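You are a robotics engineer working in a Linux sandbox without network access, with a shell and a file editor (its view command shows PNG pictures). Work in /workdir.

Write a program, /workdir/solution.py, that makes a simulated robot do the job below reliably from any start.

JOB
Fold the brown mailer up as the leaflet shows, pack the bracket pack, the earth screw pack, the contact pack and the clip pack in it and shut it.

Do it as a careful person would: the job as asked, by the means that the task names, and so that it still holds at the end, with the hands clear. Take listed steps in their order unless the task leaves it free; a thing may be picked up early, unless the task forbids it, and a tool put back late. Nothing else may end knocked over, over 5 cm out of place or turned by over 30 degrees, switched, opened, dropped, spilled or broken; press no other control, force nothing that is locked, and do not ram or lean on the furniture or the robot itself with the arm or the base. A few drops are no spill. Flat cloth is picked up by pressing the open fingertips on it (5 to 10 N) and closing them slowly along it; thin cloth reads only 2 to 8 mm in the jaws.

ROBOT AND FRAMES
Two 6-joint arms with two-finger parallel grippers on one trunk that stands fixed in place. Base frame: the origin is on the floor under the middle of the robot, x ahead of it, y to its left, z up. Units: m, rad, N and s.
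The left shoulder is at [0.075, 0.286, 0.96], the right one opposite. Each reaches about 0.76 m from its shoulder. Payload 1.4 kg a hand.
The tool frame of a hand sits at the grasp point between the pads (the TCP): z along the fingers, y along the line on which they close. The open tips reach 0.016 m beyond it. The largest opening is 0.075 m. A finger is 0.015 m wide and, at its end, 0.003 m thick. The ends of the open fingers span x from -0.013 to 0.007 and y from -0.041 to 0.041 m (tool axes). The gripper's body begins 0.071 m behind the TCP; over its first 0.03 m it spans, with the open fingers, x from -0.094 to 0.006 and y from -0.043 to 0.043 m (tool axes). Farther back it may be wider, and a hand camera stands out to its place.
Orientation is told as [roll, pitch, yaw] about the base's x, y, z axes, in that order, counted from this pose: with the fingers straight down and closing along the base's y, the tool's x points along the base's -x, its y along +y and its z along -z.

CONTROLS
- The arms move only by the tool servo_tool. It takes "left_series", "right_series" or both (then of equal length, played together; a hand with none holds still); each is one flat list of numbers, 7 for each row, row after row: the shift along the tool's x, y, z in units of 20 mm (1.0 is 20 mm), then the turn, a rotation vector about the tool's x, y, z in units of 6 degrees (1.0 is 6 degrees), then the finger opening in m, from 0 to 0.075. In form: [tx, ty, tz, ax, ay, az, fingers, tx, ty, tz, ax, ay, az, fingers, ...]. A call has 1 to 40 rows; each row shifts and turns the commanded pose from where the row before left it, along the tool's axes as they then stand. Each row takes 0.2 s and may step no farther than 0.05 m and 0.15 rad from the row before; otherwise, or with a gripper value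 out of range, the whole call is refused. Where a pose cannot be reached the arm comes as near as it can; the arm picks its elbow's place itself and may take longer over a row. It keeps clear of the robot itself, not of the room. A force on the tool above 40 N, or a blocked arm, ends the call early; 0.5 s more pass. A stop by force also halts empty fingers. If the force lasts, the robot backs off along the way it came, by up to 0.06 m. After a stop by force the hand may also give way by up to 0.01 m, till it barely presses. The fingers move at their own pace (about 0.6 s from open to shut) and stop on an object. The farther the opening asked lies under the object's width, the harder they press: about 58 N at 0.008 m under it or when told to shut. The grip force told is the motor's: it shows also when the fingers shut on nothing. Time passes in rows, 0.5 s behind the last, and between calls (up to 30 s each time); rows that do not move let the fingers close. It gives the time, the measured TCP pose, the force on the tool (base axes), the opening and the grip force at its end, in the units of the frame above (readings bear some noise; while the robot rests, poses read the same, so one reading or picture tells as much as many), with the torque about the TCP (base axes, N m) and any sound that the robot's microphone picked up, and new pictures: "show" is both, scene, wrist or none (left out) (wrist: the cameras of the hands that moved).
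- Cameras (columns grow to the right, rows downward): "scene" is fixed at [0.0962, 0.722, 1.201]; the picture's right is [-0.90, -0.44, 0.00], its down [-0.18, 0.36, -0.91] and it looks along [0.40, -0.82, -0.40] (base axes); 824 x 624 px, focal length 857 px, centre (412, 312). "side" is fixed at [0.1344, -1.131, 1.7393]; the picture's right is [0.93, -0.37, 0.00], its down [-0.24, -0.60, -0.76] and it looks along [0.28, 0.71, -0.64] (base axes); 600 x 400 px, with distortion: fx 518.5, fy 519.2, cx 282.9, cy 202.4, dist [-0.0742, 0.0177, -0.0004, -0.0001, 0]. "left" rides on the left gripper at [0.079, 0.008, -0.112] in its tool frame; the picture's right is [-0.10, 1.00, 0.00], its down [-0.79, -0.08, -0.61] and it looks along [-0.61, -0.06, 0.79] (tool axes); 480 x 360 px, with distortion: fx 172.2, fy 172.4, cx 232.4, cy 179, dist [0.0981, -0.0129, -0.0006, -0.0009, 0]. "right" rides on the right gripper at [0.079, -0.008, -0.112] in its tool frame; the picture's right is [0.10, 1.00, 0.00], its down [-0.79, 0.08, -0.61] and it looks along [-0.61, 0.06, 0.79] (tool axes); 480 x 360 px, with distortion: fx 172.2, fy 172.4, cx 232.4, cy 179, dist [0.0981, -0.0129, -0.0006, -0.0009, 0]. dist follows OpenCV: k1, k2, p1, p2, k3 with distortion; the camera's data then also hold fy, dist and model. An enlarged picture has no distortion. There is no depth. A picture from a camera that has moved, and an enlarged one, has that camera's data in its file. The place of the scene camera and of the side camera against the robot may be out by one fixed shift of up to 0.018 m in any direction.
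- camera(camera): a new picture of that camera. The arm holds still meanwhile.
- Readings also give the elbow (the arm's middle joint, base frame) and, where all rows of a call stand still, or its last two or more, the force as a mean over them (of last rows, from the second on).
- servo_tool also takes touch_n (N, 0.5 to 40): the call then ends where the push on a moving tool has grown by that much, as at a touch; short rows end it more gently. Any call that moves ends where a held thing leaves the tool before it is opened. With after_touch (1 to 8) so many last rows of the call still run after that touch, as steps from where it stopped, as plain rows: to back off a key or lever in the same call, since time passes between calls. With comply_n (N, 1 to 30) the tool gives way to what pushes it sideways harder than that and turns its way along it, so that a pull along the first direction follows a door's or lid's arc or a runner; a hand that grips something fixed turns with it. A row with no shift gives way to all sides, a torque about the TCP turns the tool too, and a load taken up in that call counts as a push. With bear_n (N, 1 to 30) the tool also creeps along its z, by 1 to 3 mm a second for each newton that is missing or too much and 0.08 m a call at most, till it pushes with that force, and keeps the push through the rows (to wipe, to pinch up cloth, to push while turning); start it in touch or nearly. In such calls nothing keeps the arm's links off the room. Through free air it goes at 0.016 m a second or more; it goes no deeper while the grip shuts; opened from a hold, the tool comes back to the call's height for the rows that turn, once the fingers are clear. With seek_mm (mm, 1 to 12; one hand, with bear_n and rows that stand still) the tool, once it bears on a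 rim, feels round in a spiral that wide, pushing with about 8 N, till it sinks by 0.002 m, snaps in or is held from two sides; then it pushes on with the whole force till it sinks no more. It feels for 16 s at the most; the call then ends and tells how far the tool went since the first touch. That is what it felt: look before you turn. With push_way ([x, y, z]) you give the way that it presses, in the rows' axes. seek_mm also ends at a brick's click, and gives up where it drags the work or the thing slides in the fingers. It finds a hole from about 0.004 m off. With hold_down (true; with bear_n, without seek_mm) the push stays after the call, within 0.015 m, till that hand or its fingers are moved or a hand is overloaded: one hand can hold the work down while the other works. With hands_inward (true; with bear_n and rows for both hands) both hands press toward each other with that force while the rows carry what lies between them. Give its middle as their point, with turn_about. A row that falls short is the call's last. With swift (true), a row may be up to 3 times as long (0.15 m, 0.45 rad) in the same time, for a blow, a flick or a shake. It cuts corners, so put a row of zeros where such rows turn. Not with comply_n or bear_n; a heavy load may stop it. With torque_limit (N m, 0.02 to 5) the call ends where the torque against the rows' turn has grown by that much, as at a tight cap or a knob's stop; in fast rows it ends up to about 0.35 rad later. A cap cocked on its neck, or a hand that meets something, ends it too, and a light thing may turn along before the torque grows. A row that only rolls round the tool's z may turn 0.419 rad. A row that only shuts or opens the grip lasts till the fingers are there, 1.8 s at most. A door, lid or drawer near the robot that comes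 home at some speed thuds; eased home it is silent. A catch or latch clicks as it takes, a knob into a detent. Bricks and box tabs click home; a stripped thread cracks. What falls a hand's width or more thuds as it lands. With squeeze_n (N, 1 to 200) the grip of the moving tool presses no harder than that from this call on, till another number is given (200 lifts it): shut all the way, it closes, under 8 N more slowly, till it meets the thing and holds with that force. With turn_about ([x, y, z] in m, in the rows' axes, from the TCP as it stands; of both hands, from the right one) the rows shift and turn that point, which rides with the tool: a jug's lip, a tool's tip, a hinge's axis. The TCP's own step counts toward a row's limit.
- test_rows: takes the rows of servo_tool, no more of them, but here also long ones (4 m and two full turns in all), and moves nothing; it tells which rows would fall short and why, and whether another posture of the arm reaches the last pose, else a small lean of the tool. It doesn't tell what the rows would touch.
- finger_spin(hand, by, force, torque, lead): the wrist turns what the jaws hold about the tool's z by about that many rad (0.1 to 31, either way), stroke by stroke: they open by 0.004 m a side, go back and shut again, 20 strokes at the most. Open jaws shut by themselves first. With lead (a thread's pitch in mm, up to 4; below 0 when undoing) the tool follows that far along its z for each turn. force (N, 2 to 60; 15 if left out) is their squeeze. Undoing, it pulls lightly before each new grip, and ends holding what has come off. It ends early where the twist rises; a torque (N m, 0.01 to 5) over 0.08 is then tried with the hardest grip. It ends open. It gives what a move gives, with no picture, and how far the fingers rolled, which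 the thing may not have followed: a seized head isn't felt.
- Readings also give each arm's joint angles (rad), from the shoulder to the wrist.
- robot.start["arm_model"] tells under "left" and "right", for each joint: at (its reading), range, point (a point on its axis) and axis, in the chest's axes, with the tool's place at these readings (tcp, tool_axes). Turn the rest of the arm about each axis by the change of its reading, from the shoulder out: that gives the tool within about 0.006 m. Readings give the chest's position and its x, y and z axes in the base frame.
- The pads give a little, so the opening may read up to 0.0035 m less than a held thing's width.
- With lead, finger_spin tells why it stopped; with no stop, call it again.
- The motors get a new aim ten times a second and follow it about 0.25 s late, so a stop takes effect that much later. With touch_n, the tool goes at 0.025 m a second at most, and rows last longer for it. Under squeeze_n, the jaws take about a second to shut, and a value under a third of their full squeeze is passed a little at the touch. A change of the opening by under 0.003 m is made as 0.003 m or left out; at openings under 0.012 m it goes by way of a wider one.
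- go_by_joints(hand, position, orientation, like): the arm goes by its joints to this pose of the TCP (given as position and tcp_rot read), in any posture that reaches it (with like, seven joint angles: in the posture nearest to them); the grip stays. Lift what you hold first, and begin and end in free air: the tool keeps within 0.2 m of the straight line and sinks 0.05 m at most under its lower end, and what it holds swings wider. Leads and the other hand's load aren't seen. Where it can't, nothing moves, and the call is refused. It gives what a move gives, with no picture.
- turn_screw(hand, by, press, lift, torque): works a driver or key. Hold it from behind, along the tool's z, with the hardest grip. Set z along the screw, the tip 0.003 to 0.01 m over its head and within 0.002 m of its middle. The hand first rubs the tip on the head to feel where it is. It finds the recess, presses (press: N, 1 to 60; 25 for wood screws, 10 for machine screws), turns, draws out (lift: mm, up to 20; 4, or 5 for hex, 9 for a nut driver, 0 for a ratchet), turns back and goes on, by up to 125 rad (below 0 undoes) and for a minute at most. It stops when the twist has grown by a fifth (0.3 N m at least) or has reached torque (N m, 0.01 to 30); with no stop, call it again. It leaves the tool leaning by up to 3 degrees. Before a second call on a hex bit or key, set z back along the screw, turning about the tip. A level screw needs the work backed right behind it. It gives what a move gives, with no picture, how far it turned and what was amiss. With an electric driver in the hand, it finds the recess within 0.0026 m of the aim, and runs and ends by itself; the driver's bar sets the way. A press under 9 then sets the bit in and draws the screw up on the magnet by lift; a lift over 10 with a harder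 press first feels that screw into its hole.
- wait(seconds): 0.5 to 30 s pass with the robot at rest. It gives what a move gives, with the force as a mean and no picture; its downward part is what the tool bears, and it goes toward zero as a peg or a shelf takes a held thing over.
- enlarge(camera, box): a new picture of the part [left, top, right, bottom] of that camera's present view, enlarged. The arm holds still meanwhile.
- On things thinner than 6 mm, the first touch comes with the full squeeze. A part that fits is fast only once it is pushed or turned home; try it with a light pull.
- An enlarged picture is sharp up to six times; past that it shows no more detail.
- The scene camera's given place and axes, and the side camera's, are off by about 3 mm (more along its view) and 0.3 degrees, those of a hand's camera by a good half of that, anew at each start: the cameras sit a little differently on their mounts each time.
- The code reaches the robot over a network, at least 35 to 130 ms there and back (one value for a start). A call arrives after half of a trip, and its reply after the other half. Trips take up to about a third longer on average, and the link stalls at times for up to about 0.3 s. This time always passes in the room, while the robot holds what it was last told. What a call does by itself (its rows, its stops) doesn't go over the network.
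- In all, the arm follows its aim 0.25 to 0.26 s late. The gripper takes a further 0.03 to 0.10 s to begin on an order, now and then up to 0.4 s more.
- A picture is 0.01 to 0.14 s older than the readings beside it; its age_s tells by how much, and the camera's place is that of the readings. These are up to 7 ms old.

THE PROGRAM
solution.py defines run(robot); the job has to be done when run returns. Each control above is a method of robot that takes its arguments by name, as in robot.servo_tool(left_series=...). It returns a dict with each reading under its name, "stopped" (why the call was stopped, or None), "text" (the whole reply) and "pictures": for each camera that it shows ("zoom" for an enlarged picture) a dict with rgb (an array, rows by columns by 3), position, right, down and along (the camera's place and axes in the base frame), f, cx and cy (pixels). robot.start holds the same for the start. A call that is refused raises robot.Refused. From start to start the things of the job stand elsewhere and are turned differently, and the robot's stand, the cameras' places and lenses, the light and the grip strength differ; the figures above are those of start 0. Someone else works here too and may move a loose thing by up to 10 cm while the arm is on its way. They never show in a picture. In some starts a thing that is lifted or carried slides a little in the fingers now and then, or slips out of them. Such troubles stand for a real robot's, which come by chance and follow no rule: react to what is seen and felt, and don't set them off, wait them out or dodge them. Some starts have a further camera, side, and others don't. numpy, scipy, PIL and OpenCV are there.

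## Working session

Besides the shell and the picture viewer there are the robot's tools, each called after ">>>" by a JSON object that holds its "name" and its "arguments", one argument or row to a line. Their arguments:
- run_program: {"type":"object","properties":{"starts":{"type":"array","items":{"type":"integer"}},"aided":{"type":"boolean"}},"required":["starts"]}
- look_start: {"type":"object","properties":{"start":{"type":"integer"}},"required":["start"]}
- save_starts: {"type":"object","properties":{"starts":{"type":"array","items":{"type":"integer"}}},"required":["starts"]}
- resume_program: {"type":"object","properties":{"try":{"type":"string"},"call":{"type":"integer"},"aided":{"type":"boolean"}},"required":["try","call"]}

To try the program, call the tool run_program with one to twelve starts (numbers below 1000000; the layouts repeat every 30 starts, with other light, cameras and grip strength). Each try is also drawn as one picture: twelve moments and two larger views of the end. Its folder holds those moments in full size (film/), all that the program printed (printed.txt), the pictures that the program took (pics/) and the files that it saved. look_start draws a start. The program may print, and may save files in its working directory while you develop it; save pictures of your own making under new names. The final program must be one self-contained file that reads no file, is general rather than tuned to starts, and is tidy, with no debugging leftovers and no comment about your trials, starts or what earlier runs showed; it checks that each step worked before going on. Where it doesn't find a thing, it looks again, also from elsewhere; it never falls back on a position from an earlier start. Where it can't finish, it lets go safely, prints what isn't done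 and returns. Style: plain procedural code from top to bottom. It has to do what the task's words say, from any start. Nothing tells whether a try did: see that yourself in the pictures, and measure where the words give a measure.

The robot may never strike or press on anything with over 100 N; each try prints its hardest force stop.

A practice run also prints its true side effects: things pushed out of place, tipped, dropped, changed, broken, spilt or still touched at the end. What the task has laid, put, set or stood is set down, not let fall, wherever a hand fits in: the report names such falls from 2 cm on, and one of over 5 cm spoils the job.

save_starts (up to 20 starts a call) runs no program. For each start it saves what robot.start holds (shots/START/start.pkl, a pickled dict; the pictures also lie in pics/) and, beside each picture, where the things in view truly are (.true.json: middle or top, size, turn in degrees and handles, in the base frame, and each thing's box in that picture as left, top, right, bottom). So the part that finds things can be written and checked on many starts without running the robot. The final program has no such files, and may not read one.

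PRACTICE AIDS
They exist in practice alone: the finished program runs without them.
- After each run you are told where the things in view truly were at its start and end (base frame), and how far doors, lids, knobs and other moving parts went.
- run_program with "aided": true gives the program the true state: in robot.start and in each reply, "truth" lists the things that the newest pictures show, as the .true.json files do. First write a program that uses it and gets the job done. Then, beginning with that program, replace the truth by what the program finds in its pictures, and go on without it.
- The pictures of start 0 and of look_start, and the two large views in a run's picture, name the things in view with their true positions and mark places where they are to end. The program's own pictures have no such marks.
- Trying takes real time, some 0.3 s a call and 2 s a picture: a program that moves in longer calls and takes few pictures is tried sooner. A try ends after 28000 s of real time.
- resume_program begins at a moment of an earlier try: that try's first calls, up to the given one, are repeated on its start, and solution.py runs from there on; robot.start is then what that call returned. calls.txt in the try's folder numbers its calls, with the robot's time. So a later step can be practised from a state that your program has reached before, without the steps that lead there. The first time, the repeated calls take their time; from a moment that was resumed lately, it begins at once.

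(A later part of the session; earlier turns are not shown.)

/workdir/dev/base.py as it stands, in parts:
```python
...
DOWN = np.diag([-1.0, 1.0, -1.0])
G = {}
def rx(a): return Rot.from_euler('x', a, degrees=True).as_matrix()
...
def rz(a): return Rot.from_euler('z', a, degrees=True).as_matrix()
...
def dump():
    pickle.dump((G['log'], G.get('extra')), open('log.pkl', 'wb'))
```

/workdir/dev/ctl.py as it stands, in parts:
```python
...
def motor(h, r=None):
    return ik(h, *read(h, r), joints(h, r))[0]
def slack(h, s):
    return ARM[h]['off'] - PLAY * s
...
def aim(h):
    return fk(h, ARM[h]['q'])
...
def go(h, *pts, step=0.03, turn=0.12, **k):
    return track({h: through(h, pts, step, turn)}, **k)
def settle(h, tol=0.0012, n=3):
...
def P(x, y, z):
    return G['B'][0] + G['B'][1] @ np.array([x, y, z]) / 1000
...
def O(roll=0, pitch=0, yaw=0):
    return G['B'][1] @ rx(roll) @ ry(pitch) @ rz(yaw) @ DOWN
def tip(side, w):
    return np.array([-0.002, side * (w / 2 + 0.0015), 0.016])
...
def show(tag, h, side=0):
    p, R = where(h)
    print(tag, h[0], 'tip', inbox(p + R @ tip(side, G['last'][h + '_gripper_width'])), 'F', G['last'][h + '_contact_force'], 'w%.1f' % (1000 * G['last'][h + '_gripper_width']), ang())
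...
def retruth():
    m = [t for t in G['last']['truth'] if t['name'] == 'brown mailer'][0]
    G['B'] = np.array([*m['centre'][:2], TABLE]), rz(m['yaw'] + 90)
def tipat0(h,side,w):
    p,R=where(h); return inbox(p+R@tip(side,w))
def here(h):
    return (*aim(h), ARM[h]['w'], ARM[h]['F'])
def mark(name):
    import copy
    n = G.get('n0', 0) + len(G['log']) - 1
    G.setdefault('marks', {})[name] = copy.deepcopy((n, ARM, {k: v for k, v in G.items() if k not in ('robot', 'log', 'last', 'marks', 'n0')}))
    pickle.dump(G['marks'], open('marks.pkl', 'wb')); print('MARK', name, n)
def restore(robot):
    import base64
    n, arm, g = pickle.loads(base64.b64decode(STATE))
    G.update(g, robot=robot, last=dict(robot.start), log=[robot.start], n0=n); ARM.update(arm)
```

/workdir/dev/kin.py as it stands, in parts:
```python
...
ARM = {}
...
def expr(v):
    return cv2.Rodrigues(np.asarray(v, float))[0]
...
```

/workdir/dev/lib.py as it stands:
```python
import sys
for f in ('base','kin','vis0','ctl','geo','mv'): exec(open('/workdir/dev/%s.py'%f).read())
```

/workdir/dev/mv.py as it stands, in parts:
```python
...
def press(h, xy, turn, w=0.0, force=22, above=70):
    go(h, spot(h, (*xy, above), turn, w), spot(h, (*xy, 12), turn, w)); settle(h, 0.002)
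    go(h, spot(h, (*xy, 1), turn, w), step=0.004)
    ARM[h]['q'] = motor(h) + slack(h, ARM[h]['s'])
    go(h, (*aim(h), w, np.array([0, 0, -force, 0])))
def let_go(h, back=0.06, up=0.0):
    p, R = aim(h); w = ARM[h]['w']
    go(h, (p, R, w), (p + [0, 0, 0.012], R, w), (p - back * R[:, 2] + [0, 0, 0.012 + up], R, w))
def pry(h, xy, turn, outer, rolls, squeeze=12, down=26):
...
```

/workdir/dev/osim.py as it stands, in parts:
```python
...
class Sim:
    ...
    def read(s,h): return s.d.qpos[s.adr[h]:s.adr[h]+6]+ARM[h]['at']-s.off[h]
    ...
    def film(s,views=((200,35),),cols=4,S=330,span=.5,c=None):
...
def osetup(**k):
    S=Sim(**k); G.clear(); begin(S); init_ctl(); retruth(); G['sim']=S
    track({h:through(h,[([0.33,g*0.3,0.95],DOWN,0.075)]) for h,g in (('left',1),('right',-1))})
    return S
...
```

```bash
cd /workdir/dev; cat base.py kin.py ctl.py mv.py mk.py
```

```text
import numpy as np, cv2, pickle, os
from scipy.spatial.transform import Rotation as Rot
np.set_printoptions(precision=4, suppress=True, linewidth=160)
DOWN = np.diag([-1.0, 1.0, -1.0])
G = {}
def rx(a): return Rot.from_euler('x', a, degrees=True).as_matrix()
def ry(a): return Rot.from_euler('y', a, degrees=True).as_matrix()
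def rz(a): return Rot.from_euler('z', a, degrees=True).as_matrix()
def logr(R): return Rot.from_matrix(R).as_rotvec()
def expr(v): return Rot.from_rotvec(v).as_matrix()
def read(h, r=None):
    r = r or G['last']
    return np.array(r[h+'_position'], float), Rot.from_euler('xyz', r[h+'_tcp_rot']).as_matrix() @ DOWN
def begin(robot):
    G['robot'] = robot; G['last'] = dict(robot.start); G['log'] = [robot.start]
    for h in ('left', 'right'):
        G[h] = list(read(h)) + [robot.start[h+'_gripper_width']]
def call(name, **k):
    r = getattr(G['robot'], name)(**k)
    G['last'].update(r); G['log'].append(r)
    return r
def rows_for(h, path):
    p, R, w = G[h]; out = []
    for q, Q, w in path:
        out += list(R.T @ (q - p) / 0.02) + list(logr(R.T @ Q) / np.radians(6)) + [w]
        p, R = q, Q
    return [float(x) for x in out]
def line(a, b, step=0.03, turn=0.12, n=1):
    v = logr(a[1].T @ b[1])
    n = max(n, int(np.ceil(max(np.linalg.norm(b[0]-a[0])/step, np.linalg.norm(v)/turn))))
    return [(a[0]+(b[0]-a[0])*i/n, a[1] @ expr(v*i/n), b[2]) for i in range(1, n+1)]
def play(paths, **k):
    n = max(len(p) for p in paths.values())
    paths = {h: p + [p[-1]]*(n-len(p)) for h, p in paths.items()}
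    for i in range(0, n, 40):
        r = call('servo_tool', **{h+'_series': rows_for(h, p[i:i+40]) for h, p in paths.items()}, **k)
        for h, p in paths.items(): G[h] = list(p[i:i+40][-1])
        if r['stopped']:
            print('STOPPED', r['stopped'])
            for h in paths: G[h][:2] = read(h)
            break
    return r
def go(h, p, R=None, w=None, step=0.03, turn=0.12, **k):
    b = (np.array(p, float), G[h][1] if R is None else R, G[h][2] if w is None else w)
    return play({h: line(G[h], b, step, turn)}, **k)
def err(h):
    p, R = read(h)
    return np.round(np.r_[(p-G[h][0])*1000, np.degrees(logr(R @ G[h][1].T))], 1)
def dump():
    pickle.dump((G['log'], G.get('extra')), open('log.pkl', 'wb'))
JOINTS = [0, 1, 3, 4, 5, 6]
ARM = {}
def load_arms(start):
    chest = np.array(start['chest position'])
    for h in ('left', 'right'):
        m = start['arm_model'][h]
        axis = np.array(m['axis'])[JOINTS]
        u, _, v = np.linalg.svd(np.array(m['tool_axes']).T)
        ARM[h] = dict(at=np.array(m['at'])[JOINTS], range=np.array(m['range'])[JOINTS],
                      point=np.array(m['point'])[JOINTS] + chest, axis=axis / np.linalg.norm(axis, axis=1)[:, None],
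                      tcp=np.array(m['tcp']) + chest, R=u @ v)
def expr(v):
    return cv2.Rodrigues(np.asarray(v, float))[0]
def fk(h, q, more=False):
    a = ARM[h]; R = np.eye(3); t = np.zeros(3); ax = []; pt = []
    for w, c, d in zip(a['axis'], a['point'], q - a['at']):
        ax.append(R @ w); pt.append(R @ c + t)
        Q = expr(w * d); t = t + R @ (c - Q @ c); R = R @ Q
    p = R @ a['tcp'] + t
    if more:
        ax, pt = np.array(ax), np.array(pt)
        return p, R @ a['R'], np.vstack([np.cross(ax, p - pt).T, ax.T]), pt
    return p, R @ a['R']
def ik(h, p, R, q):
    q = np.array(q, float); lo, hi = ARM[h]['range'].T
    for _ in range(60):
        p0, R0, J, _ = fk(h, q, True)
        e = np.r_[p - p0, 0.2 * logr(R @ R0.T)]
        if np.linalg.norm(e) < 2e-5: break
        J[3:] *= 0.2
        d = np.linalg.solve(J.T @ J + 1e-5 * np.eye(6), J.T @ e)
        q = np.clip(q + d / max(1, np.abs(d).max() / 0.3), lo, hi)
    return q, np.linalg.norm(e)
def joints(h, r=None):
    return np.array((r or G['last'])[h + '_joint angles'])[JOINTS]
BAND = np.array([7, 25, 16, 24, 22, 17]) * 1e-3
PLAY = np.radians([0.4, 0, 0, 0, 0.3, 0.3])
def init_ctl():
    for h in ARM:
        a = ARM[h]; a.update(cmd=read(h), q=joints(h), s=np.zeros(6), bias=np.zeros(6), off=np.zeros(6), w=min(0.075, G['last'][h + '_gripper_width']), F=np.zeros(4), qm=joints(h))
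        a['qm'] = motor(h)
def motor(h, r=None):
    return ik(h, *read(h, r), joints(h, r))[0]
def slack(h, s):
    return ARM[h]['off'] - PLAY * s
def where(h):
    return fk(h, motor(h) + slack(h, ARM[h]['s']))
def aim(h):
    return fk(h, ARM[h]['q'])
def send(paths, **k):
    n = max(len(p) for p in paths.values())
    paths = {h: p + [p[-1]] * (n - len(p)) for h, p in paths.items()}
    rows = {h: [] for h in paths}; cmd = {h: [] for h in paths}
    prev = {h: ARM[h]['cmd'] for h in paths}
    for i in range(n):
        m = 1
        for h in paths:
            p, R, w = paths[h][i]
            m = max(m, int(np.ceil(max(np.linalg.norm(p - prev[h][0]) / 0.048, np.linalg.norm(logr(prev[h][1].T @ R)) / 0.145))))
        for h in paths:
            for p, R, w in line(prev[h], paths[h][i], 1, 9, m):
                rows[h].append([*(prev[h][1].T @ (p - prev[h][0]) / 0.02), *(logr(prev[h][1].T @ R) / np.radians(6)), w]); prev[h] = (p, R); cmd[h].append((p, R))
    n = len(rows[h])
    for i in range(0, n, 40):
        r = call('servo_tool', **{h + '_series': [float(x) for row in rows[h][i:i + 40] for x in row] for h in paths}, **k)
        bad = [l for l in r['text'].split('\n') if 'out of reach' in l or 'short by' in l]
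        for h in paths: ARM[h]['cmd'] = cmd[h][i:i + 40][-1]
        r['cmd'] = {h: ARM[h]['cmd'] for h in ARM}
        if r['stopped'] or bad:
            print('  STOP', r['stopped'], bad)
            for h in paths:
                a = ARM[h]; q = motor(h); a['cmd'] = fk(h, q + BAND * a['s']); a['q'] = q + slack(h, a['s']); a['qm'] = q
            break
    return r
KP = np.array([80, 80, 80, 10, 10, 10.])
def command(h):
    a = ARM[h]; a['qm'] = a['q'] - slack(h, a['s'])
    _, R, J, _ = fk(h, a['q'], True)
    tau = J.T @ np.r_[a['F'][:3], np.cross(R @ [-0.002, a['F'][3], 0.016], a['F'][:3])]
    return (*fk(h, a['qm'] + BAND * a['s'] + a['bias'] + tau / KP), a['w'])
def track(paths, **k):
    out = {}
    for h, path in paths.items():
        a = ARM[h]; out[h] = []
        for p, R, w, F in path:
            q, e = ik(h, p, R, a['q'])
            if e > 1e-3: print('  IK short', h, p, round(e, 4), np.round(q, 2))
            a['s'] = np.clip(a['s'] + (q - a['q']) / 0.003, -1, 1); a['q'] = q; a['w'] = w; a['F'] = F
            out[h].append(command(h))
    return send(out, **k)
def through(h, pts, step=0.03, turn=0.12):
    cur = (*aim(h), ARM[h]['w'], ARM[h]['F']); out = []
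    for b in pts:
        b = (np.array(b[0], float), cur[1] if len(b) < 2 or b[1] is None else b[1], cur[2] if len(b) < 3 else b[2], np.zeros(4) if len(b) < 4 else b[3])
        L = line(cur, b, step, turn, int(np.ceil(np.linalg.norm(b[3] - cur[3]) / 4 + 1e-9)))
        out += [(*x, cur[3] + (b[3] - cur[3]) * (i + 1) / len(L)) for i, x in enumerate(L)]; cur = b
    return out
def go(h, *pts, step=0.03, turn=0.12, **k):
    return track({h: through(h, pts, step, turn)}, **k)
def settle(h, tol=0.0012, n=3):
    a = ARM[h]
    for _ in range(n):
        if np.linalg.norm(where(h)[0] - aim(h)[0]) < tol: break
        e = a['q'] - slack(h, a['s']) - motor(h)
        for j in range(6):
            if abs(e[j]) > 0.002:
                if e[j] * a['s'][j] > 0: a['bias'][j] += 0.7 * e[j] * (abs(a['s'][j]) > 0.9)
                else: a['bias'][j] += 0.4 * e[j]
                a['s'][j] = np.sign(e[j])
        send({h: [command(h)] * 2})
def miss(h):
    p, R = where(h); q, Q = aim(h)
    return np.round(np.r_[(p - q) * 1000, np.degrees(logr(R @ Q.T))], 1)
def calib(h, poses, B):
    from scipy.optimize import least_squares
    D = []
    for p, R in poses:
        go(h, (p, R, 0.075)); r = call('camera', camera=h); pic = r['pictures'][h]
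        cp, cR, e, n, H = fit_flat(pic, B); t0, T0 = read(h); p0, R0 = cam_pose(pic)
        C = np.linalg.inv(H) * 0.3 + np.diag([5e-4] * 3 + [2e-3] * 3) ** 2
        D.append((motor(h), ARM[h]['s'].copy(), T0.T @ (p0 - t0), T0.T @ R0, cp, cR, np.linalg.cholesky(np.linalg.inv(C)).T))
    def f(x):
        o = []
        for q, s, mp, mR, cp, cR, L in D:
            t, T = fk(h, q + x[:6] - PLAY * s)
            o.append(L @ np.r_[t + T @ (mp + x[6:9]) - cp, logr(cR.T @ T @ mR @ expr(x[9:12]))])
        return np.r_[np.concatenate(o), x[:6] / 0.03, x[6:9] / 0.001, x[9:12] / 0.002]
    S = least_squares(f, np.zeros(12), loss='soft_l1', x_scale=0.01)
    a = ARM[h]; a['off'] = S.x[:6]; a['q'] = a['qm'] + slack(h, a['s'])
    print(h, 'off', np.degrees(S.x[:6]).round(2), S.x[6:9] * 1000, 'rms', np.sqrt(np.mean(S.fun ** 2)))
def ang(r=None):
    T = {t['name'].replace('brown mailer ', ''): t for t in (r or G['last'])['truth']}
    m = T.get('brown mailer', {})
    return ' '.join(''.join(w[:1] if i < len(n.split()) - 1 else w[:2] for i, w in enumerate(n.split())) + '=%.0f' % t['now'] for n, t in sorted(T.items()) if 'now' in t and abs(t['now']) > G.get('min', 1.5)) + (' | %.0f %.0f %.0f a%.0f t%.0f' % (*(np.array(m['centre']) * 1000 - [0, 0, 741]), m['yaw'] + 90, m['tilt']) if m else '')
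def P(x, y, z):
    return G['B'][0] + G['B'][1] @ np.array([x, y, z]) / 1000
def inbox(p):
    return np.round(G['B'][1].T @ (p - G['B'][0]) * 1000, 1)
def O(roll=0, pitch=0, yaw=0):
    return G['B'][1] @ rx(roll) @ ry(pitch) @ rz(yaw) @ DOWN
def tip(side, w):
    return np.array([-0.002, side * (w / 2 + 0.0015), 0.016])
def at(xyz, R, w, side=0, F=(0, 0, 0)):
    return P(*xyz) - R @ tip(side, w), R, w, np.r_[G['B'][1] @ np.array(F, float), tip(side, w)[1]]
def tipat(h, side=0):
    p, R = where(h)
    return inbox(p + R @ tip(side, ARM[h]['w']))
def hold(h, x, y, R, f=18, w=0):
    go(h, at((x, y, 90), R, w), at((x, y, 12), R, w)); settle(h, 0.002)
    go(h, at((x, y, 0), R, w), step=0.004)
    ARM[h]['q'] = motor(h) + slack(h, ARM[h]['s'])
    go(h, (*aim(h), w, np.array([0, 0, -f, 0])))
def show(tag, h, side=0):
    p, R = where(h)
    print(tag, h[0], 'tip', inbox(p + R @ tip(side, G['last'][h + '_gripper_width'])), 'F', G['last'][h + '_contact_force'], 'w%.1f' % (1000 * G['last'][h + '_gripper_width']), ang())
def setup(robot, hands=('right','left')):
    begin(robot); load_arms(robot.start); init_ctl()
    G['B'] = B = blank_truth(robot.start)
    for h, g in (('right', -1), ('left', 1)):
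        if h not in hands: continue
        o = 'left' if g < 0 else 'right'
        go(o, ([0.3, -g * 0.4, 0.98], DOWN))
        calib(h, [(P(-20, g * 60, 120), O(0, -10, -g * 30)), (P(0, g * 150, 100), O(-g * 25, 0, 0)), (P(-40, g * 30, 110), O(0, 0, -g * 80)), (P(60, g * 60, 110), O(0, -30, -g * 10))], B)
def retruth():
    m = [t for t in G['last']['truth'] if t['name'] == 'brown mailer'][0]
    G['B'] = np.array([*m['centre'][:2], TABLE]), rz(m['yaw'] + 90)
def tipat0(h,side,w):
    p,R=where(h); return inbox(p+R@tip(side,w))
def here(h):
    return (*aim(h), ARM[h]['w'], ARM[h]['F'])
def mark(name):
    import copy
    n = G.get('n0', 0) + len(G['log']) - 1
    G.setdefault('marks', {})[name] = copy.deepcopy((n, ARM, {k: v for k, v in G.items() if k not in ('robot', 'log', 'last', 'marks', 'n0')}))
    pickle.dump(G['marks'], open('marks.pkl', 'wb')); print('MARK', name, n)
def restore(robot):
    import base64
    n, arm, g = pickle.loads(base64.b64decode(STATE))
    G.update(g, robot=robot, last=dict(robot.start), log=[robot.start], n0=n); ARM.update(arm)
SIDE = {'left': 1, 'right': -1}
def other(h): return 'left' if h == 'right' else 'right'
def spot(h, xyz, turn, w=0.0, finger=0, push=(0, 0, 0)):
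    g = SIDE[h]; m = np.array([1, g, 1])
    R = O(g * turn[0], turn[1], g * turn[2]) if len(np.shape(turn)) == 1 else turn
    low = 0.006 * abs(R[2, 0]) + 0.0015 * abs(R[2, 1])
    t = tip(g * finger, w)
    return P(*(m * xyz)) + [0, 0, low] - R @ t, R, w, np.r_[G['B'][1] @ (m * push), t[1]]
def press(h, xy, turn, w=0.0, force=22, above=70):
    go(h, spot(h, (*xy, above), turn, w), spot(h, (*xy, 12), turn, w)); settle(h, 0.002)
    go(h, spot(h, (*xy, 1), turn, w), step=0.004)
    ARM[h]['q'] = motor(h) + slack(h, ARM[h]['s'])
    go(h, (*aim(h), w, np.array([0, 0, -force, 0])))
def let_go(h, back=0.06, up=0.0):
    p, R = aim(h); w = ARM[h]['w']
    go(h, (p, R, w), (p + [0, 0, 0.012], R, w), (p - back * R[:, 2] + [0, 0, 0.012 + up], R, w))
def pry(h, xy, turn, outer, rolls, squeeze=12, down=26):
    w = 0.075; R0 = spot(h, (0, 0, 0), turn)[1]
    axis = np.cross(SIDE[h] * outer * R0[:, 1], [0, 0, 1])
    def rolled(a, z, w, f=0): return spot(h, (*xy, z), expr(axis * np.radians(a)) @ R0, w, -outer, (0, 0, -f))
    go(h, rolled(-3, 60, w), rolled(-3, 12, w)); settle(h)
    go(h, rolled(-3, 3, w), step=0.003)
    p, R, _, F = rolled(-3, 3, w, 16); F[3] *= 0.5
    go(h, (p, R, w, F))
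    go(h, *[(p, R, 0, F)] * 5, squeeze_n=squeeze); show('squeeze', h, -outer * SIDE[h])
    w2 = G['last'][h + '_gripper_width']
    xy = tipat0(h, -outer * SIDE[h], w2)[:2] * [1, SIDE[h]]
    for a in rolls:
        p, R, _, F = rolled(a, 3, w2, down)
        go(h, (p, R, 0, F), turn=0.04); show(a, h, -outer * SIDE[h])
        if G['last'][h + '_gripper_width'] < w2 - 0.014: break
    go(h, rolled(a, 3, w2 + 0.008), rolled(a, 15, w), rolled(a / 2, 60, w), squeeze_n=200); show('pried', h)
def arc(hinge, sign, angle, r, out=3):
    a = np.radians(angle)
    return hinge + sign * (r * np.cos(a) + out * np.sin(a)), 1.5 + r * np.sin(a) - out * np.cos(a)
def park(h):
    go(h, ([0.33, SIDE[h] * 0.3, 0.95], DOWN))
def back_wall(h='left'):
    o = other(h)
    pry(h, (197, 75), (0, -42, 0), 1, (15, 30, 40))
    retruth()
    go(h, spot(h, (197, 170, 50), (-45, -25, 0)))
    press(o, (-35, 70), (-50, 0, 0)); show('hold', o)
    go(h, spot(h, (197, 160, 8), (-50, -25, 0))); settle(h, 0.002)
    def on(a, y, turn, r=137, out=6):
        x, z = arc(61.5, 1, a, r, out); return spot(h, (x, y, max(z, 1.5)), turn)
    go(h, spot(h, (197, 150, 2), (-50, -25, 0)), spot(h, (197, 136, 2), (-50, -25, 0)), step=0.006); show('under', h)
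    go(h, on(6, 122, (-52, -25, 0)), on(15, 105, (-58, -20, 0)), step=0.008); show(15, h)
    go(h, on(30, 85, (-65, -15, 0)), on(45, 75, (-65, -10, 0)), step=0.015); show(45, h)
    go(h, on(60, 70, (-65, -5, 0)), on(75, 70, (-65, 0, 0)), on(90, 70, (-62, 0, 0)), step=0.015); show(90, h)
    go(h, on(105, 70, (-58, 0, 0)), on(120, 65, (-50, 0, 0)), on(130, 60, (-45, 0, 0)), step=0.015); show(130, h)
    go(o, here(o)[:3], spot(o, (-35, 80, 12), (-50, 0, 0)), spot(o, (-35, 200, 30), (-45, 0, 0))); show('away', o)
    for a in (140, 150, 160, 170, 178):
        go(h, on(a, 50, (-40, 0, 0), out=2), step=0.01); show(a, h)
    go(h, *[on(a, 60, (-50, 0, 0)) for a in range(165, 74, -15)], on(65, 180, (-50, 0, 0)), step=0.02); show('back', h)
import sys,pickle,base64,glob
s=''.join(open('/workdir/dev/'+f).read() for f in ('base.py','kin.py','vis0.py','ctl.py','mv.py',sys.argv[1]+'.py'))
if len(sys.argv)>2:
    d=glob.glob('/workdir/runs/%03d_*'%int(sys.argv[2]))[0]
    m=pickle.load(open(d+'/marks.pkl','rb'))[sys.argv[3]]
    s+='\nSTATE=%r\n'%base64.b64encode(pickle.dumps(m)); print(d,m[0])
open('/workdir/solution.py','w').write(s)
```

View /workdir/start0/pics/000_scene.png

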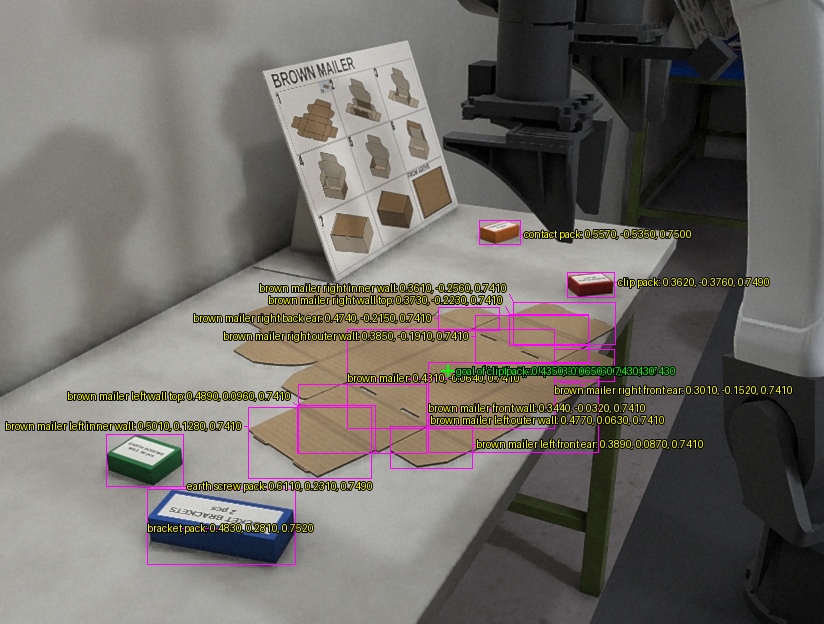

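```bash
cd /workdir/dev; sed -i 's/go(h, rolled(a, 3, w2 + 0.008), rolled/go(h, rolled(a, 3, min(w, w2 + 0.008)), rolled/' mv.py
cat > e10.py <<'E'
def run(robot):
    restore(robot); h='left'; G['min']=0.6
    press(h,(20,40),(0,0,-45),0.05,10); show('press',h)
    p,R,w,F=here(h)
    for d in (10,20,30,40,50):
        go(h,(p+[0,-d/1000,0],R,w,F),step=0.005); show('drag%d'%d,h)
    for d in (30,10,-10):
        go(h,(p+[0,-d/1000,0],R,w,F),step=0.005); show('drag%d'%d,h)
    let_go(h); retruth()
    pry(h,(-52,60),rx(-25)@rz(-90)@DOWN,-1,(8,16,22,28,34,40),squeeze=18,down=28); retruth()
    mark('a'); dump()
E
python mk.py e10 16 cal
```

```text
/workdir/runs/016_start20 18
```

>>> {"name": "resume_program", "arguments": {
  "try": "016_start20",
  "call": 18,
  "aided": true
}}

```text
start 20: the program ran to its end; ended at 77 s after 29 calls; force stops 0; side effects: none; picture: runs/021_start20/film.png
truly, at the start (base frame, m): brown mailer middle [0.391, 0.021, 0.741], turned -93.0 degrees; bracket pack middle [0.426, 0.355, 0.752], turned -137.0 degrees; brown mailer inside top [0.395, 0.021, 0.743], turned -93.0 degrees; earth screw pack middle [0.582, 0.207, 0.749], turned -159.0 degrees; contact pack middle [0.422, -0.367, 0.75], turned -88.0 degrees; clip pack middle [0.504, -0.269, 0.749], turned 121.0 degrees; brown mailer left front ear middle [0.306, 0.153, 0.741], turned to -0.0 degrees (shut 90.0, open 0.0); brown mailer front wall middle [0.298, 0.026, 0.741], turned to 0.0 degrees (shut 90.0, open 0.0); brown mailer left outer wall middle [0.398, 0.156, 0.741], turned to 0.0 degrees (shut 90.0, open 0.0); brown mailer right front ear middle [0.293, -0.101, 0.741], turned to -0.0 degrees (shut 90.0, open 0.0); brown mailer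 left wall top middle [0.399, 0.191, 0.741], turned to 0.0 degrees (shut 90.0, open 0.0); brown mailer right outer wall middle [0.384, -0.113, 0.741], turned to 0.0 degrees (shut 90.0, open 0.0); brown mailer right wall top middle [0.383, -0.148, 0.741], turned to 0.0 degrees (shut 90.0, open 0.0); brown mailer left inner wall middle [0.401, 0.225, 0.741], turned to 0.0 degrees (shut 90.0, open 0.0); brown mailer right inner wall middle [0.381, -0.182, 0.741], turned to 0.0 degrees (shut 90.0, open 0.0); brown mailer left back ear middle [0.489, 0.144, 0.741], turned to 0.0 degrees (shut 90.0, open 0.0)
truly, at the end (base frame, m): brown mailer middle [0.382, 0.022, 0.742], turned -92.0 degrees; bracket pack middle [0.426, 0.355, 0.752], turned -137.0 degrees; brown mailer inside top [0.386, 0.022, 0.743], turned -92.0 degrees; earth screw pack middle [0.582, 0.207, 0.749], turned -159.0 degrees; contact pack middle [0.422, -0.367, 0.75], turned -88.0 degrees; clip pack middle [0.504, -0.269, 0.749], turned 121.0 degrees; brown mailer left front ear middle [0.296, 0.153, 0.749], turned to -0.0 degrees (shut 90.0, open 0.0); brown mailer front wall middle [0.29, 0.025, 0.749], turned to 14.5 degrees (shut 90.0, open 0.0); brown mailer left outer wall middle [0.387, 0.157, 0.742], turned to 0.6 degrees (shut 90.0, open 0.0); brown mailer left wall top middle [0.388, 0.192, 0.742], turned to -0.4 degrees (shut 90.0, open 0.0); brown mailer left inner wall middle [0.39, 0.226, 0.742], turned to -0.3 degrees (shut 90.0, open 0.0); brown mailer left back ear middle [0.478, 0.146, 0.742], turned to -0.0 degrees (shut 90.0, open 0.0); brown mailer back wall middle [0.475, 0.018, 0.742], turned to -0.0 degrees (shut 90.0, open 0.0); brown mailer right front ear middle [0.286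, -0.102, 0.749], turned to -0.0 degrees (shut 90.0, open 0.0); brown mailer right outer wall middle [0.376, -0.113, 0.742], turned to 0.1 degrees (shut 90.0, open 0.0); brown mailer right wall top middle [0.375, -0.148, 0.742], turned to 0.2 degrees (shut 90.0, open 0.0)
truly, parts that move: brown mailer left front ear turns from 90 (shut) to 0 (open) degrees: -0 at the start, -0 to -0 on the way, -0 at the end; brown mailer front wall turns from 90 (shut) to 0 (open) degrees: 0 at the start, 0 to 40.5 on the way, 14.5 at the end; brown mailer left outer wall turns from 90 (shut) to 0 (open) degrees: 0 at the start, 0 to 0.6 on the way, 0.6 at the end; brown mailer right front ear turns from 90 (shut) to 0 (open) degrees: -0 at the start, -0 to -0 on the way, -0 at the end; brown mailer left wall top turns from 90 (shut) to 0 (open) degrees: 0 at the start, -0.4 to 0 on the way, -0.4 at the end; brown mailer right outer wall turns from 90 (shut) to 0 (open) degrees: 0 at the start, 0 to 0.1 on the way, 0.1 at the end; brown mailer right wall top turns from 90 (shut) to 0 (open) degrees: 0 at the start, 0 to 0.2 on the way, 0.2 at the end; brown mailer left inner wall turns from 90 (shut) to 0 (open) degrees: 0 at the start, -0.3 to 0 on the way, -0.3 at the end
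press l tip [24.4 35.8  2. ] F [3.0, -0.1, 11.1] w50.1  | 391 21 0 a-3 t0
drag10 l tip [23.7 35.2  2.2] F [-5.3, 5.9, 8.0] w50.1  | 391 21 0 a-3 t0
drag20 l tip [22.6 29.8  2.2] F [-4.7, 7.4, 6.8] w49.9  | 390 18 0 a-3 t0
drag30 l tip [21.8 21.2  2.5] F [-4.5, 7.1, 7.9] w49.8  | 389 11 0 a-3 t0
drag40 l tip [21.3 14.1  2.2] F [-4.6, 8.4, 7.5] w49.8  | 389 6 0 a-3 t0
drag50 l tip [20.6  3.8  2.5] F [-5.4, 7.8, 7.9] w49.8  | 388 -2 0 a-2 t0
drag30 l tip [20.1  1.5  3.7] F [3.9, -7.1, 7.0] w49.8  | 388 -3 0 a-2 t0
drag10 l tip [23.4  9.   4.6] F [3.8, -7.7, 6.7] w49.7  | 390 2 0 a-2 t0
drag-10 l tip [27.5 25.7  4.6] F [4.1, -7.3, 6.2] w49.8  | 393 16 0 a-3 t0
squeeze l tip [-69.1  62.3   3.3] F [-1.0, 1.6, 24.7] w58.4  | 393 19 1 a-3 t0
8 l tip [-73.4  64.5  -1.1] F [-4.2, -1.1, 24.5] w58.2 fwa=9 | 393 19 1 a-3 t0
16 l tip [-69.7  63.8   0.8] F [-4.5, -1.8, 26.0] w58.2 fwa=17 | 393 19 1 a-3 t0
22 l tip [-67.1  63.1   1.6] F [-4.1, -1.4, 26.8] w58.2 fwa=22 | 393 19 1 a-3 t0
28 l tip [-65.5  63.2   2.4] F [-4.0, -1.1, 27.9] w58.2 fwa=28 | 393 19 1 a-3 t0
34 l tip [-65.2  63.6   1.6] F [-3.9, -0.2, 27.6] w58.2 fwa=34 | 393 19 1 a-3 t0
40 l tip [-64.6  63.9   1.2] F [-4.9, -0.3, 28.0] w58.2 fwa=40 | 393 19 1 a-3 t0
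pried l tip [-105.6   60.    81.5] F [4.6, -0.8, -0.5] w75.0 fwa=14 | 382 22 1 a-2 t0
MARK a 47
```

```bash
cd /workdir/dev
cat > mv.py <<'E'
SIDE = {'left': 1, 'right': -1}
def other(h): return 'left' if h == 'right' else 'right'
def spot(h, xyz, turn, w=0.0, finger=0, push=(0, 0, 0)):
    g = SIDE[h]; m = np.array([1, g, 1])
    R = O(g * turn[0], turn[1], g * turn[2]) if len(np.shape(turn)) == 1 else turn
    low = 0.006 * abs(R[2, 0]) + 0.0015 * abs(R[2, 1])
    t = tip(g * finger, w)
    return P(*(m * xyz)) + [0, 0, low] - R @ t, R, w, np.r_[G['B'][1] @ (m * push), t[1]]
def press(h, xy, turn, w=0.0, force=22, above=80):
    go(h, spot(h, (*xy, above), turn, w), spot(h, (*xy, 12), turn, w)); settle(h, 0.002)
    go(h, spot(h, (*xy, 1), turn, w), step=0.004)
    ARM[h]['q'] = motor(h) + slack(h, ARM[h]['s'])
    go(h, (*aim(h), w, np.array([0, 0, -force, 0])))
def let_go(h, back=0.06, up=0.0):
    p, R = aim(h); w = ARM[h]['w']
    go(h, (p, R, w), (p + [0, 0, 0.012], R, w), (p - back * R[:, 2] + [0, 0, 0.012 + up], R, w))
def pry(h, xy, turn, outer, rolls, squeeze=12, down=26, first=16):
    w = 0.075; R0 = spot(h, (0, 0, 0), turn)[1]
    axis = np.cross(SIDE[h] * outer * R0[:, 1], [0, 0, 1]); axis /= np.linalg.norm(axis)
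    def rolled(a, z, w, f=0): return spot(h, (*xy, z), expr(axis * np.radians(a)) @ R0, w, -outer, (0, 0, -f))
    go(h, rolled(-3, 60, w), rolled(-3, 12, w)); settle(h)
    go(h, rolled(-3, 3, w), step=0.003)
    p, R, _, F = rolled(-3, 3, w, first); F[3] *= 0.5
    go(h, (p, R, w, F))
    go(h, *[(p, R, 0, F)] * 5, squeeze_n=squeeze); show('squeeze', h, -outer * SIDE[h])
    w2 = G['last'][h + '_gripper_width']
    xy = tipat0(h, -outer * SIDE[h], w2)[:2] * [1, SIDE[h]]
    for a in rolls:
        p, R, _, F = rolled(a, 3, w2, down)
        go(h, (p, R, 0, F), turn=0.04); show(a, h, -outer * SIDE[h])
        if G['last'][h + '_gripper_width'] < w2 - 0.018: break
    a = a * 0.45
    p, R, _, F = rolled(a, 3, w2, down); go(h, (p, R, 0, F)); p, R, _, F = rolled(a, 3, w2, 0)
    go(h, (p, R, 0, F), (p, R, w, F), (p, R, w, F), (p - 0.06 * R[:, 2], R, w), squeeze_n=200); show('pried', h)
def arc(hinge, sign, angle, r, out=3):
    a = np.radians(angle)
    return hinge + sign * (r * np.cos(a) + out * np.sin(a)), 1.5 + r * np.sin(a) - out * np.cos(a)
def park(h):
    go(h, ([0.33, SIDE[h] * 0.3, 0.95], DOWN))
def now(name):
    return ([t['now'] for t in G['last']['truth'] if t['name'] == 'brown mailer ' + name] + [np.nan])[0]
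def pry_back(h):
    pry(h, (50, 118), (0, 0, -90), 1, (8, 16, 25, 35, 48), squeeze=12, down=28, first=26)
def pry_front(h):
    pry(h, (-52, 55), (-20, 0, -90), -1, (10, 25, 40), squeeze=16, down=28)
def front_wall(h):
    o = other(h); w = 0.04
    press(o, (20, 55), (-42, -8, -90), force=25); show('hold', o)
    go(h, spot(h, (-140, 50, 60), (-20, -20, -90), w, -1), spot(h, (-135, 50, 8), (-20, -20, -90), w, -1)); settle(h, 0.002)
    def on(a, r, out, pitch=-22, w=w, push=(0, 0, 0)):
        x, z = arc(-61.5, -1, a, r, out); return spot(h, (x, 50, max(z, 2)), (-20, pitch, -90), w, -1, push)
    go(h, spot(h, (-135, 50, 2), (-20, -22, -90), w, -1), spot(h, (-115, 50, 2), (-20, -22, -90), w, -1), step=0.006); show('under', h)
    go(h, on(25, 52, 10), on(40, 50, 8), step=0.008); show(40, h)
    go(h, on(55, 50, 5), on(70, 50, 3), on(90, 50, 3), step=0.012); show(90, h)
    go(h, on(105, 50, 3), on(120, 50, 3), on(135, 50, 3), step=0.012); show(135, h)
    go(h, on(150, 50, 3), on(165, 50, 3), step=0.012); show(165, h)
    for f in (5, 10, 20):
        go(h, on(175, 50, 3, push=(0, 0, -f))); show('f%d' % f, h)
    go(h, *[on(a, 52, 3) for a in range(165, 59, -15)], spot(h, (-105, 50, 90), (-20, -22, -90), w, -1), step=0.02); show('back', h)
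    let_go(o, 0.1); show('done', o)
E
cat > /tmp/t.py <<'E'
exec(open('/workdir/dev/lib.py').read()); exec(open('/workdir/dev/osim.py').read())
S=osetup(box=(.41,0,0),mu=0.55)
pry_back('left'); retruth(); pry_front('left'); retruth(); front_wall('left')
S.film(((270,15),),5,300,.5)
E
time python /tmp/t.py
```

```text
squeeze l [ 59.1 117.7   2.7] w65  | 411 0 0 a-0 t0 :: l.f+1.0>lbe:18 l.f+1.0>table:29 l.f-1.0>low:38
8 l [ 60.9 116.3   2.5] w62 bwa=10 lbea=5 | 411 0 0 a-0 t0 :: l.f+1.0>lbe:15 l.f-1.0>low:37
16 l [ 66.5 116.2   2.7] w56 bwa=17 lbea=3 | 410 0 0 a-0 t0 :: l.f+1.0>lbe:16 l.f-1.0>lbe:14 l.f-1.0>low:38
25 l [ 66.8 116.3   2.8] w0 bwa=6 | 411 0 5 a-0 t4 :: l.f+1.0>lbe:18 l.f-1.0>lbe:26 l.f-1.0>low:36
pried l [ 78.2 113.5  66.9] w75 bwa=6 | 407 2 0 a2 t0 :: l.f+1.0>lbe:6 l.f-1.0>lbe:11 l.f-1.0>low:29
squeeze l [-60.8  55.4   4.8] w62 bwa=6 | 404 1 0 a3 t0 :: l.f+1.0>base:29 l.f-1.0>fw:17 l.f-1.0>table:18
10 l [-69.1  51.7   5.3] w57 bwa=6 fwa=12 | 404 1 0 a3 t0 :: l.f+1.0>base:29 l.f+1.0>fw:34 l.f-1.0>fw:19
25 l [-72.4  53.    4.8] w0 bwa=6 | 403 2 1 a3 t0 :: l.f+1.0>fw:41 l.f-1.0>fw:22
pried l [-80.5  77.3  66.4] w75 bwa=6 fwa=7 | 400 2 0 a4 t0 :: l.f+1.0>fw:25 l.f-1.0>fw:3
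hold r [ 20.1 -54.3   6.5] w0 bwa=6 fwa=7 | 400 3 0 a4 t0 :: r.f+1.0>base:28
under l [-105.9   55.7    9.4] w40 bwa=6 fwa=7 | 400 3 0 a4 t0 :: l.f-1.0>fw:2 l.f-1.0>table:3 r.f+1.0>base:29
40 l [-93.1  53.2  34.6] w40 bwa=6 fwa=7 | 400 3 0 a3 t0 :: l.f-1.0>fw:3 l.f-1.0>table:3 r.f+1.0>base:33
90 l [-43.7  53.8  61.9] w40 bwa=6 fwa=7 | 400 3 0 a3 t0 :: r.f+1.0>base:29
135 l [-7.6 53.9 49.4] w40 bwa=6 fwa=7 | 400 3 0 a3 t0 :: r.f+1.0>base:29
165 l [ 6.7 53.9 27.7] w40 bwa=6 fwa=7 | 400 3 0 a3 t0 :: r.f+1.0>base:29
f5 l [ 1.3 59.1 12.3] w40 bwa=6 fwa=7 | 401 3 0 a3 t0 :: l.f-1.0>base:11 r.f+1.0>base:29
f10 l [ 1.4 59.  12.2] w40 bwa=6 fwa=7 | 401 3 0 a3 t0 :: l.f-1.0>base:9 r.f+1.0>base:28
f20 l [ 1.4 59.  12. ] w40 bwa=6 fwa=7 | 401 3 0 a3 t0 :: l.f-1.0>base:19 r.f+1.0>base:29
back l [-84.   53.6 100.3] w40 bwa=6 fwa=7 | 401 3 0 a3 t0 :: l.f-1.0>base:20 r.f+1.0>base:30
done r [   6.4 -120.8   92.1] w0 bwa=6 fwa=7 | 401 3 0 a3 t0 :: r.f+1.0>base:29
real	0m4.613s
user	0m4.411s
sys	0m0.198s
```

```bash
cd /workdir/dev; cat > e11.py <<'E'
def run(robot):
    restore(robot); G['min']=0.9
    pry_back('left'); retruth(); mark('a')
    pry_front('left'); retruth(); mark('b')
    front_wall('left'); retruth()
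    mark('c'); dump()
E
python mk.py e11 16 cal
```

```text
/workdir/runs/016_start20 18
```

>>> {"name": "resume_program", "arguments": {
  "try": "016_start20",
  "call": 18,
  "aided": true
}}

```text
start 20: the program ran to its end; ended at 112 s after 42 calls; force stops 1, the hardest at 42 N; side effects: none; picture: runs/022_start20/film.png
truly, at the start (base frame, m): brown mailer middle [0.391, 0.021, 0.741], turned -93.0 degrees; bracket pack middle [0.426, 0.355, 0.752], turned -137.0 degrees; brown mailer inside top [0.395, 0.021, 0.743], turned -93.0 degrees; earth screw pack middle [0.582, 0.207, 0.749], turned -159.0 degrees; contact pack middle [0.422, -0.367, 0.75], turned -88.0 degrees; clip pack middle [0.504, -0.269, 0.749], turned 121.0 degrees; brown mailer left front ear middle [0.306, 0.153, 0.741], turned to -0.0 degrees (shut 90.0, open 0.0); brown mailer front wall middle [0.298, 0.026, 0.741], turned to 0.0 degrees (shut 90.0, open 0.0); brown mailer left outer wall middle [0.398, 0.156, 0.741], turned to 0.0 degrees (shut 90.0, open 0.0); brown mailer right front ear middle [0.293, -0.101, 0.741], turned to -0.0 degrees (shut 90.0, open 0.0); brown mailer left wall top middle [0.399, 0.191, 0.741], turned to 0.0 degrees (shut 90.0, open 0.0); brown mailer right outer wall middle [0.384, -0.113, 0.741], turned to 0.0 degrees (shut 90.0, open 0.0); brown mailer right wall top middle [0.383, -0.148, 0.741], turned to 0.0 degrees (shut 90.0, open 0.0); brown mailer left inner wall middle [0.401, 0.225, 0.741], turned to 0.0 degrees (shut 90.0, open 0.0); brown mailer right inner wall middle [0.381, -0.182, 0.741], turned to 0.0 degrees (shut 90.0, open 0.0); brown mailer left back ear middle [0.489, 0.144, 0.741], turned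 to 0.0 degrees (shut 90.0, open 0.0)
truly, at the end (base frame, m): brown mailer middle [0.395, 0.024, 0.741], turned -99.0 degrees; bracket pack middle [0.426, 0.355, 0.752], turned -137.0 degrees; brown mailer inside top [0.399, 0.023, 0.743], turned -99.0 degrees; earth screw pack middle [0.582, 0.207, 0.749], turned -159.0 degrees; contact pack middle [0.422, -0.367, 0.75], turned -88.0 degrees; clip pack middle [0.504, -0.269, 0.749], turned 121.0 degrees; brown mailer right outer wall middle [0.374, -0.11, 0.742], turned to 0.2 degrees (shut 90.0, open 0.0); brown mailer front wall middle [0.305, 0.038, 0.75], turned to 16.7 degrees (shut 90.0, open 0.0); brown mailer right wall top middle [0.369, -0.144, 0.742], turned to 0.0 degrees (shut 90.0, open 0.0); brown mailer left front ear middle [0.325, 0.163, 0.75], turned to 0.4 degrees (shut 90.0, open 0.0); brown mailer right back ear middle [0.466, -0.116, 0.742], turned to 0.1 degrees (shut 90.0, open 0.0); brown mailer right inner wall middle [0.364, -0.178, 0.742], turned to -0.0 degrees (shut 90.0, open 0.0); brown mailer right front ear middle [0.286, -0.088, 0.75], turned to 0.1 degrees (shut 90.0, open 0.0); brown mailer left outer wall middle [0.416, 0.157, 0.742], turned to 0.0 degrees (shut 90.0, open 0.0); brown mailer left wall top middle [0.421, 0.192, 0.742], turned to 0.2 degrees (shut 90.0, open 0.0); brown mailer back wall middle [0.487, 0.009, 0.742], turned to 0.0 degrees (shut 90.0, open 0.0)
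truly, parts that move: brown mailer left front ear turns from 90 (shut) to 0 (open) degrees: -0 at the start, -0 to 0.4 on the way, 0.4 at the end; brown mailer front wall turns from 90 (shut) to 0 (open) degrees: 0 at the start, 0 to 41.5 on the way, 16.7 at the end; brown mailer left outer wall turns from 90 (shut) to 0 (open) degrees: 0 at the start, 0 to 1.1 on the way, 0 at the end; brown mailer right front ear turns from 90 (shut) to 0 (open) degrees: -0 at the start, -0 to 0.1 on the way, 0.1 at the end; brown mailer left wall top turns from 90 (shut) to 0 (open) degrees: 0 at the start, 0 to 0.2 on the way, 0.2 at the end; brown mailer right outer wall turns from 90 (shut) to 0 (open) degrees: 0 at the start, 0 to 0.4 on the way, 0.2 at the end; brown mailer right wall top turns from 90 (shut) to 0 (open) degrees: 0 at the start, 0 to 0 on the way, 0 at the end; brown mailer left inner wall turns from 90 (shut) to 0 (open) degrees: 0 at the start, 0 to 0 on the way, -0 at the end
squeeze l tip [ 55.9 117.7  -3.2] F [-1.9, -1.3, 28.9] w63.1  | 395 22 1 a-3 t0
8 l tip [ 56.3 120.2  -2.2] F [3.8, -0.8, 23.2] w62.8 bwa=9 lbea=10 | 395 22 1 a-3 t0
16 l tip [ 55.6 119.8  -2.2] F [5.6, -0.2, 23.6] w62.5 bwa=15 lbea=17 | 395 22 1 a-3 t0
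25 l tip [ 54.5 120.   -2.8] F [4.3, -0.7, 21.4] w44.5 lbea=1 | 396 22 1 a-3 t0
pried l tip [ 80.1 115.3  66.8] F [-0.2, 0.4, -2.3] w74.7 lbea=1 | 394 20 1 a-3 t0
MARK a 30
squeeze l tip [-58.   55.8   3.2] F [0.1, 0.1, 21.0] w69.6 lbea=1 | 394 20 1 a-3 t0
10 l tip [-60.7  59.   -1.4] F [-3.3, -1.3, 26.2] w68.9 fwa=12 lbea=1 | 394 20 0 a-3 t0
25 l tip [-59.2  58.3   1.8] F [-3.6, -1.0, 25.1] w63.7 fwa=28 lbea=1 | 394 20 0 a-3 t0
40 l tip [-63.8  59.1   0.6] F [-4.1, 0.6, 27.2] w58.6 fwa=42 lbea=1 | 394 20 1 a-3 t0
  STOP stopped in row 2 (left hand): the force on the tool passed its limit at 42 N (the readings are from after the stop); the commanded pose is now the measured one []
pried l tip [-89.   57.7   6.8] F [1.3, 2.2, 2.3] w0.0 bwa=-2 fwa=5 lbea=1 lowa=1 | 386 22 5 a-4 t4
MARK b 42
hold r tip [ 17.6 -61.9  -4.1] F [-0.6, 0.7, 24.4] w0.0 fwa=6 | 386 22 0 a-4 t0
under l tip [-115.6   57.3   10.2] F [-12.5, 7.1, 21.4] w40.2 fwa=12 | 386 22 0 a-4 t0
40 l tip [-99.   53.9  28.8] F [-3.6, -1.5, -5.5] w40.2 fwa=22 | 386 22 0 a-4 t0
90 l tip [-50.8  55.4  53.8] F [-3.7, 1.2, 1.2] w40.0 fwa=17 | 395 24 0 a-9 t0
135 l tip [-7.5 56.1 41.6] F [-3.8, 2.5, 1.7] w40.0 fwa=17 lbea=1 | 395 24 0 a-9 t0
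165 l tip [ 6.6 57.2 19.4] F [-4.2, 0.8, 2.1] w40.0 fwa=17 lbea=1 | 395 24 0 a-9 t0
f5 l tip [ 4.6 58.  12.6] F [-7.1, 2.9, 10.5] w40.0 fwa=17 lbea=1 | 395 24 0 a-9 t0
f10 l tip [ 3.7 57.8 11.5] F [-5.7, 2.5, 16.6] w39.8 fwa=17 lbea=1 | 395 24 0 a-9 t0
f20 l tip [ 0.  58.6  7. ] F [-4.5, 2.4, 25.9] w39.5 fwa=17 lbea=1 | 395 24 0 a-9 t0
back l tip [-74.4  51.3 102.9] F [0.4, 0.3, -3.5] w40.0 fwa=17 | 395 24 0 a-9 t0
done r tip [  16.3 -117.3   96.3] F [3.6, 2.8, -1.1] w0.0 fwa=17 | 395 24 0 a-9 t0
MARK c 60
```

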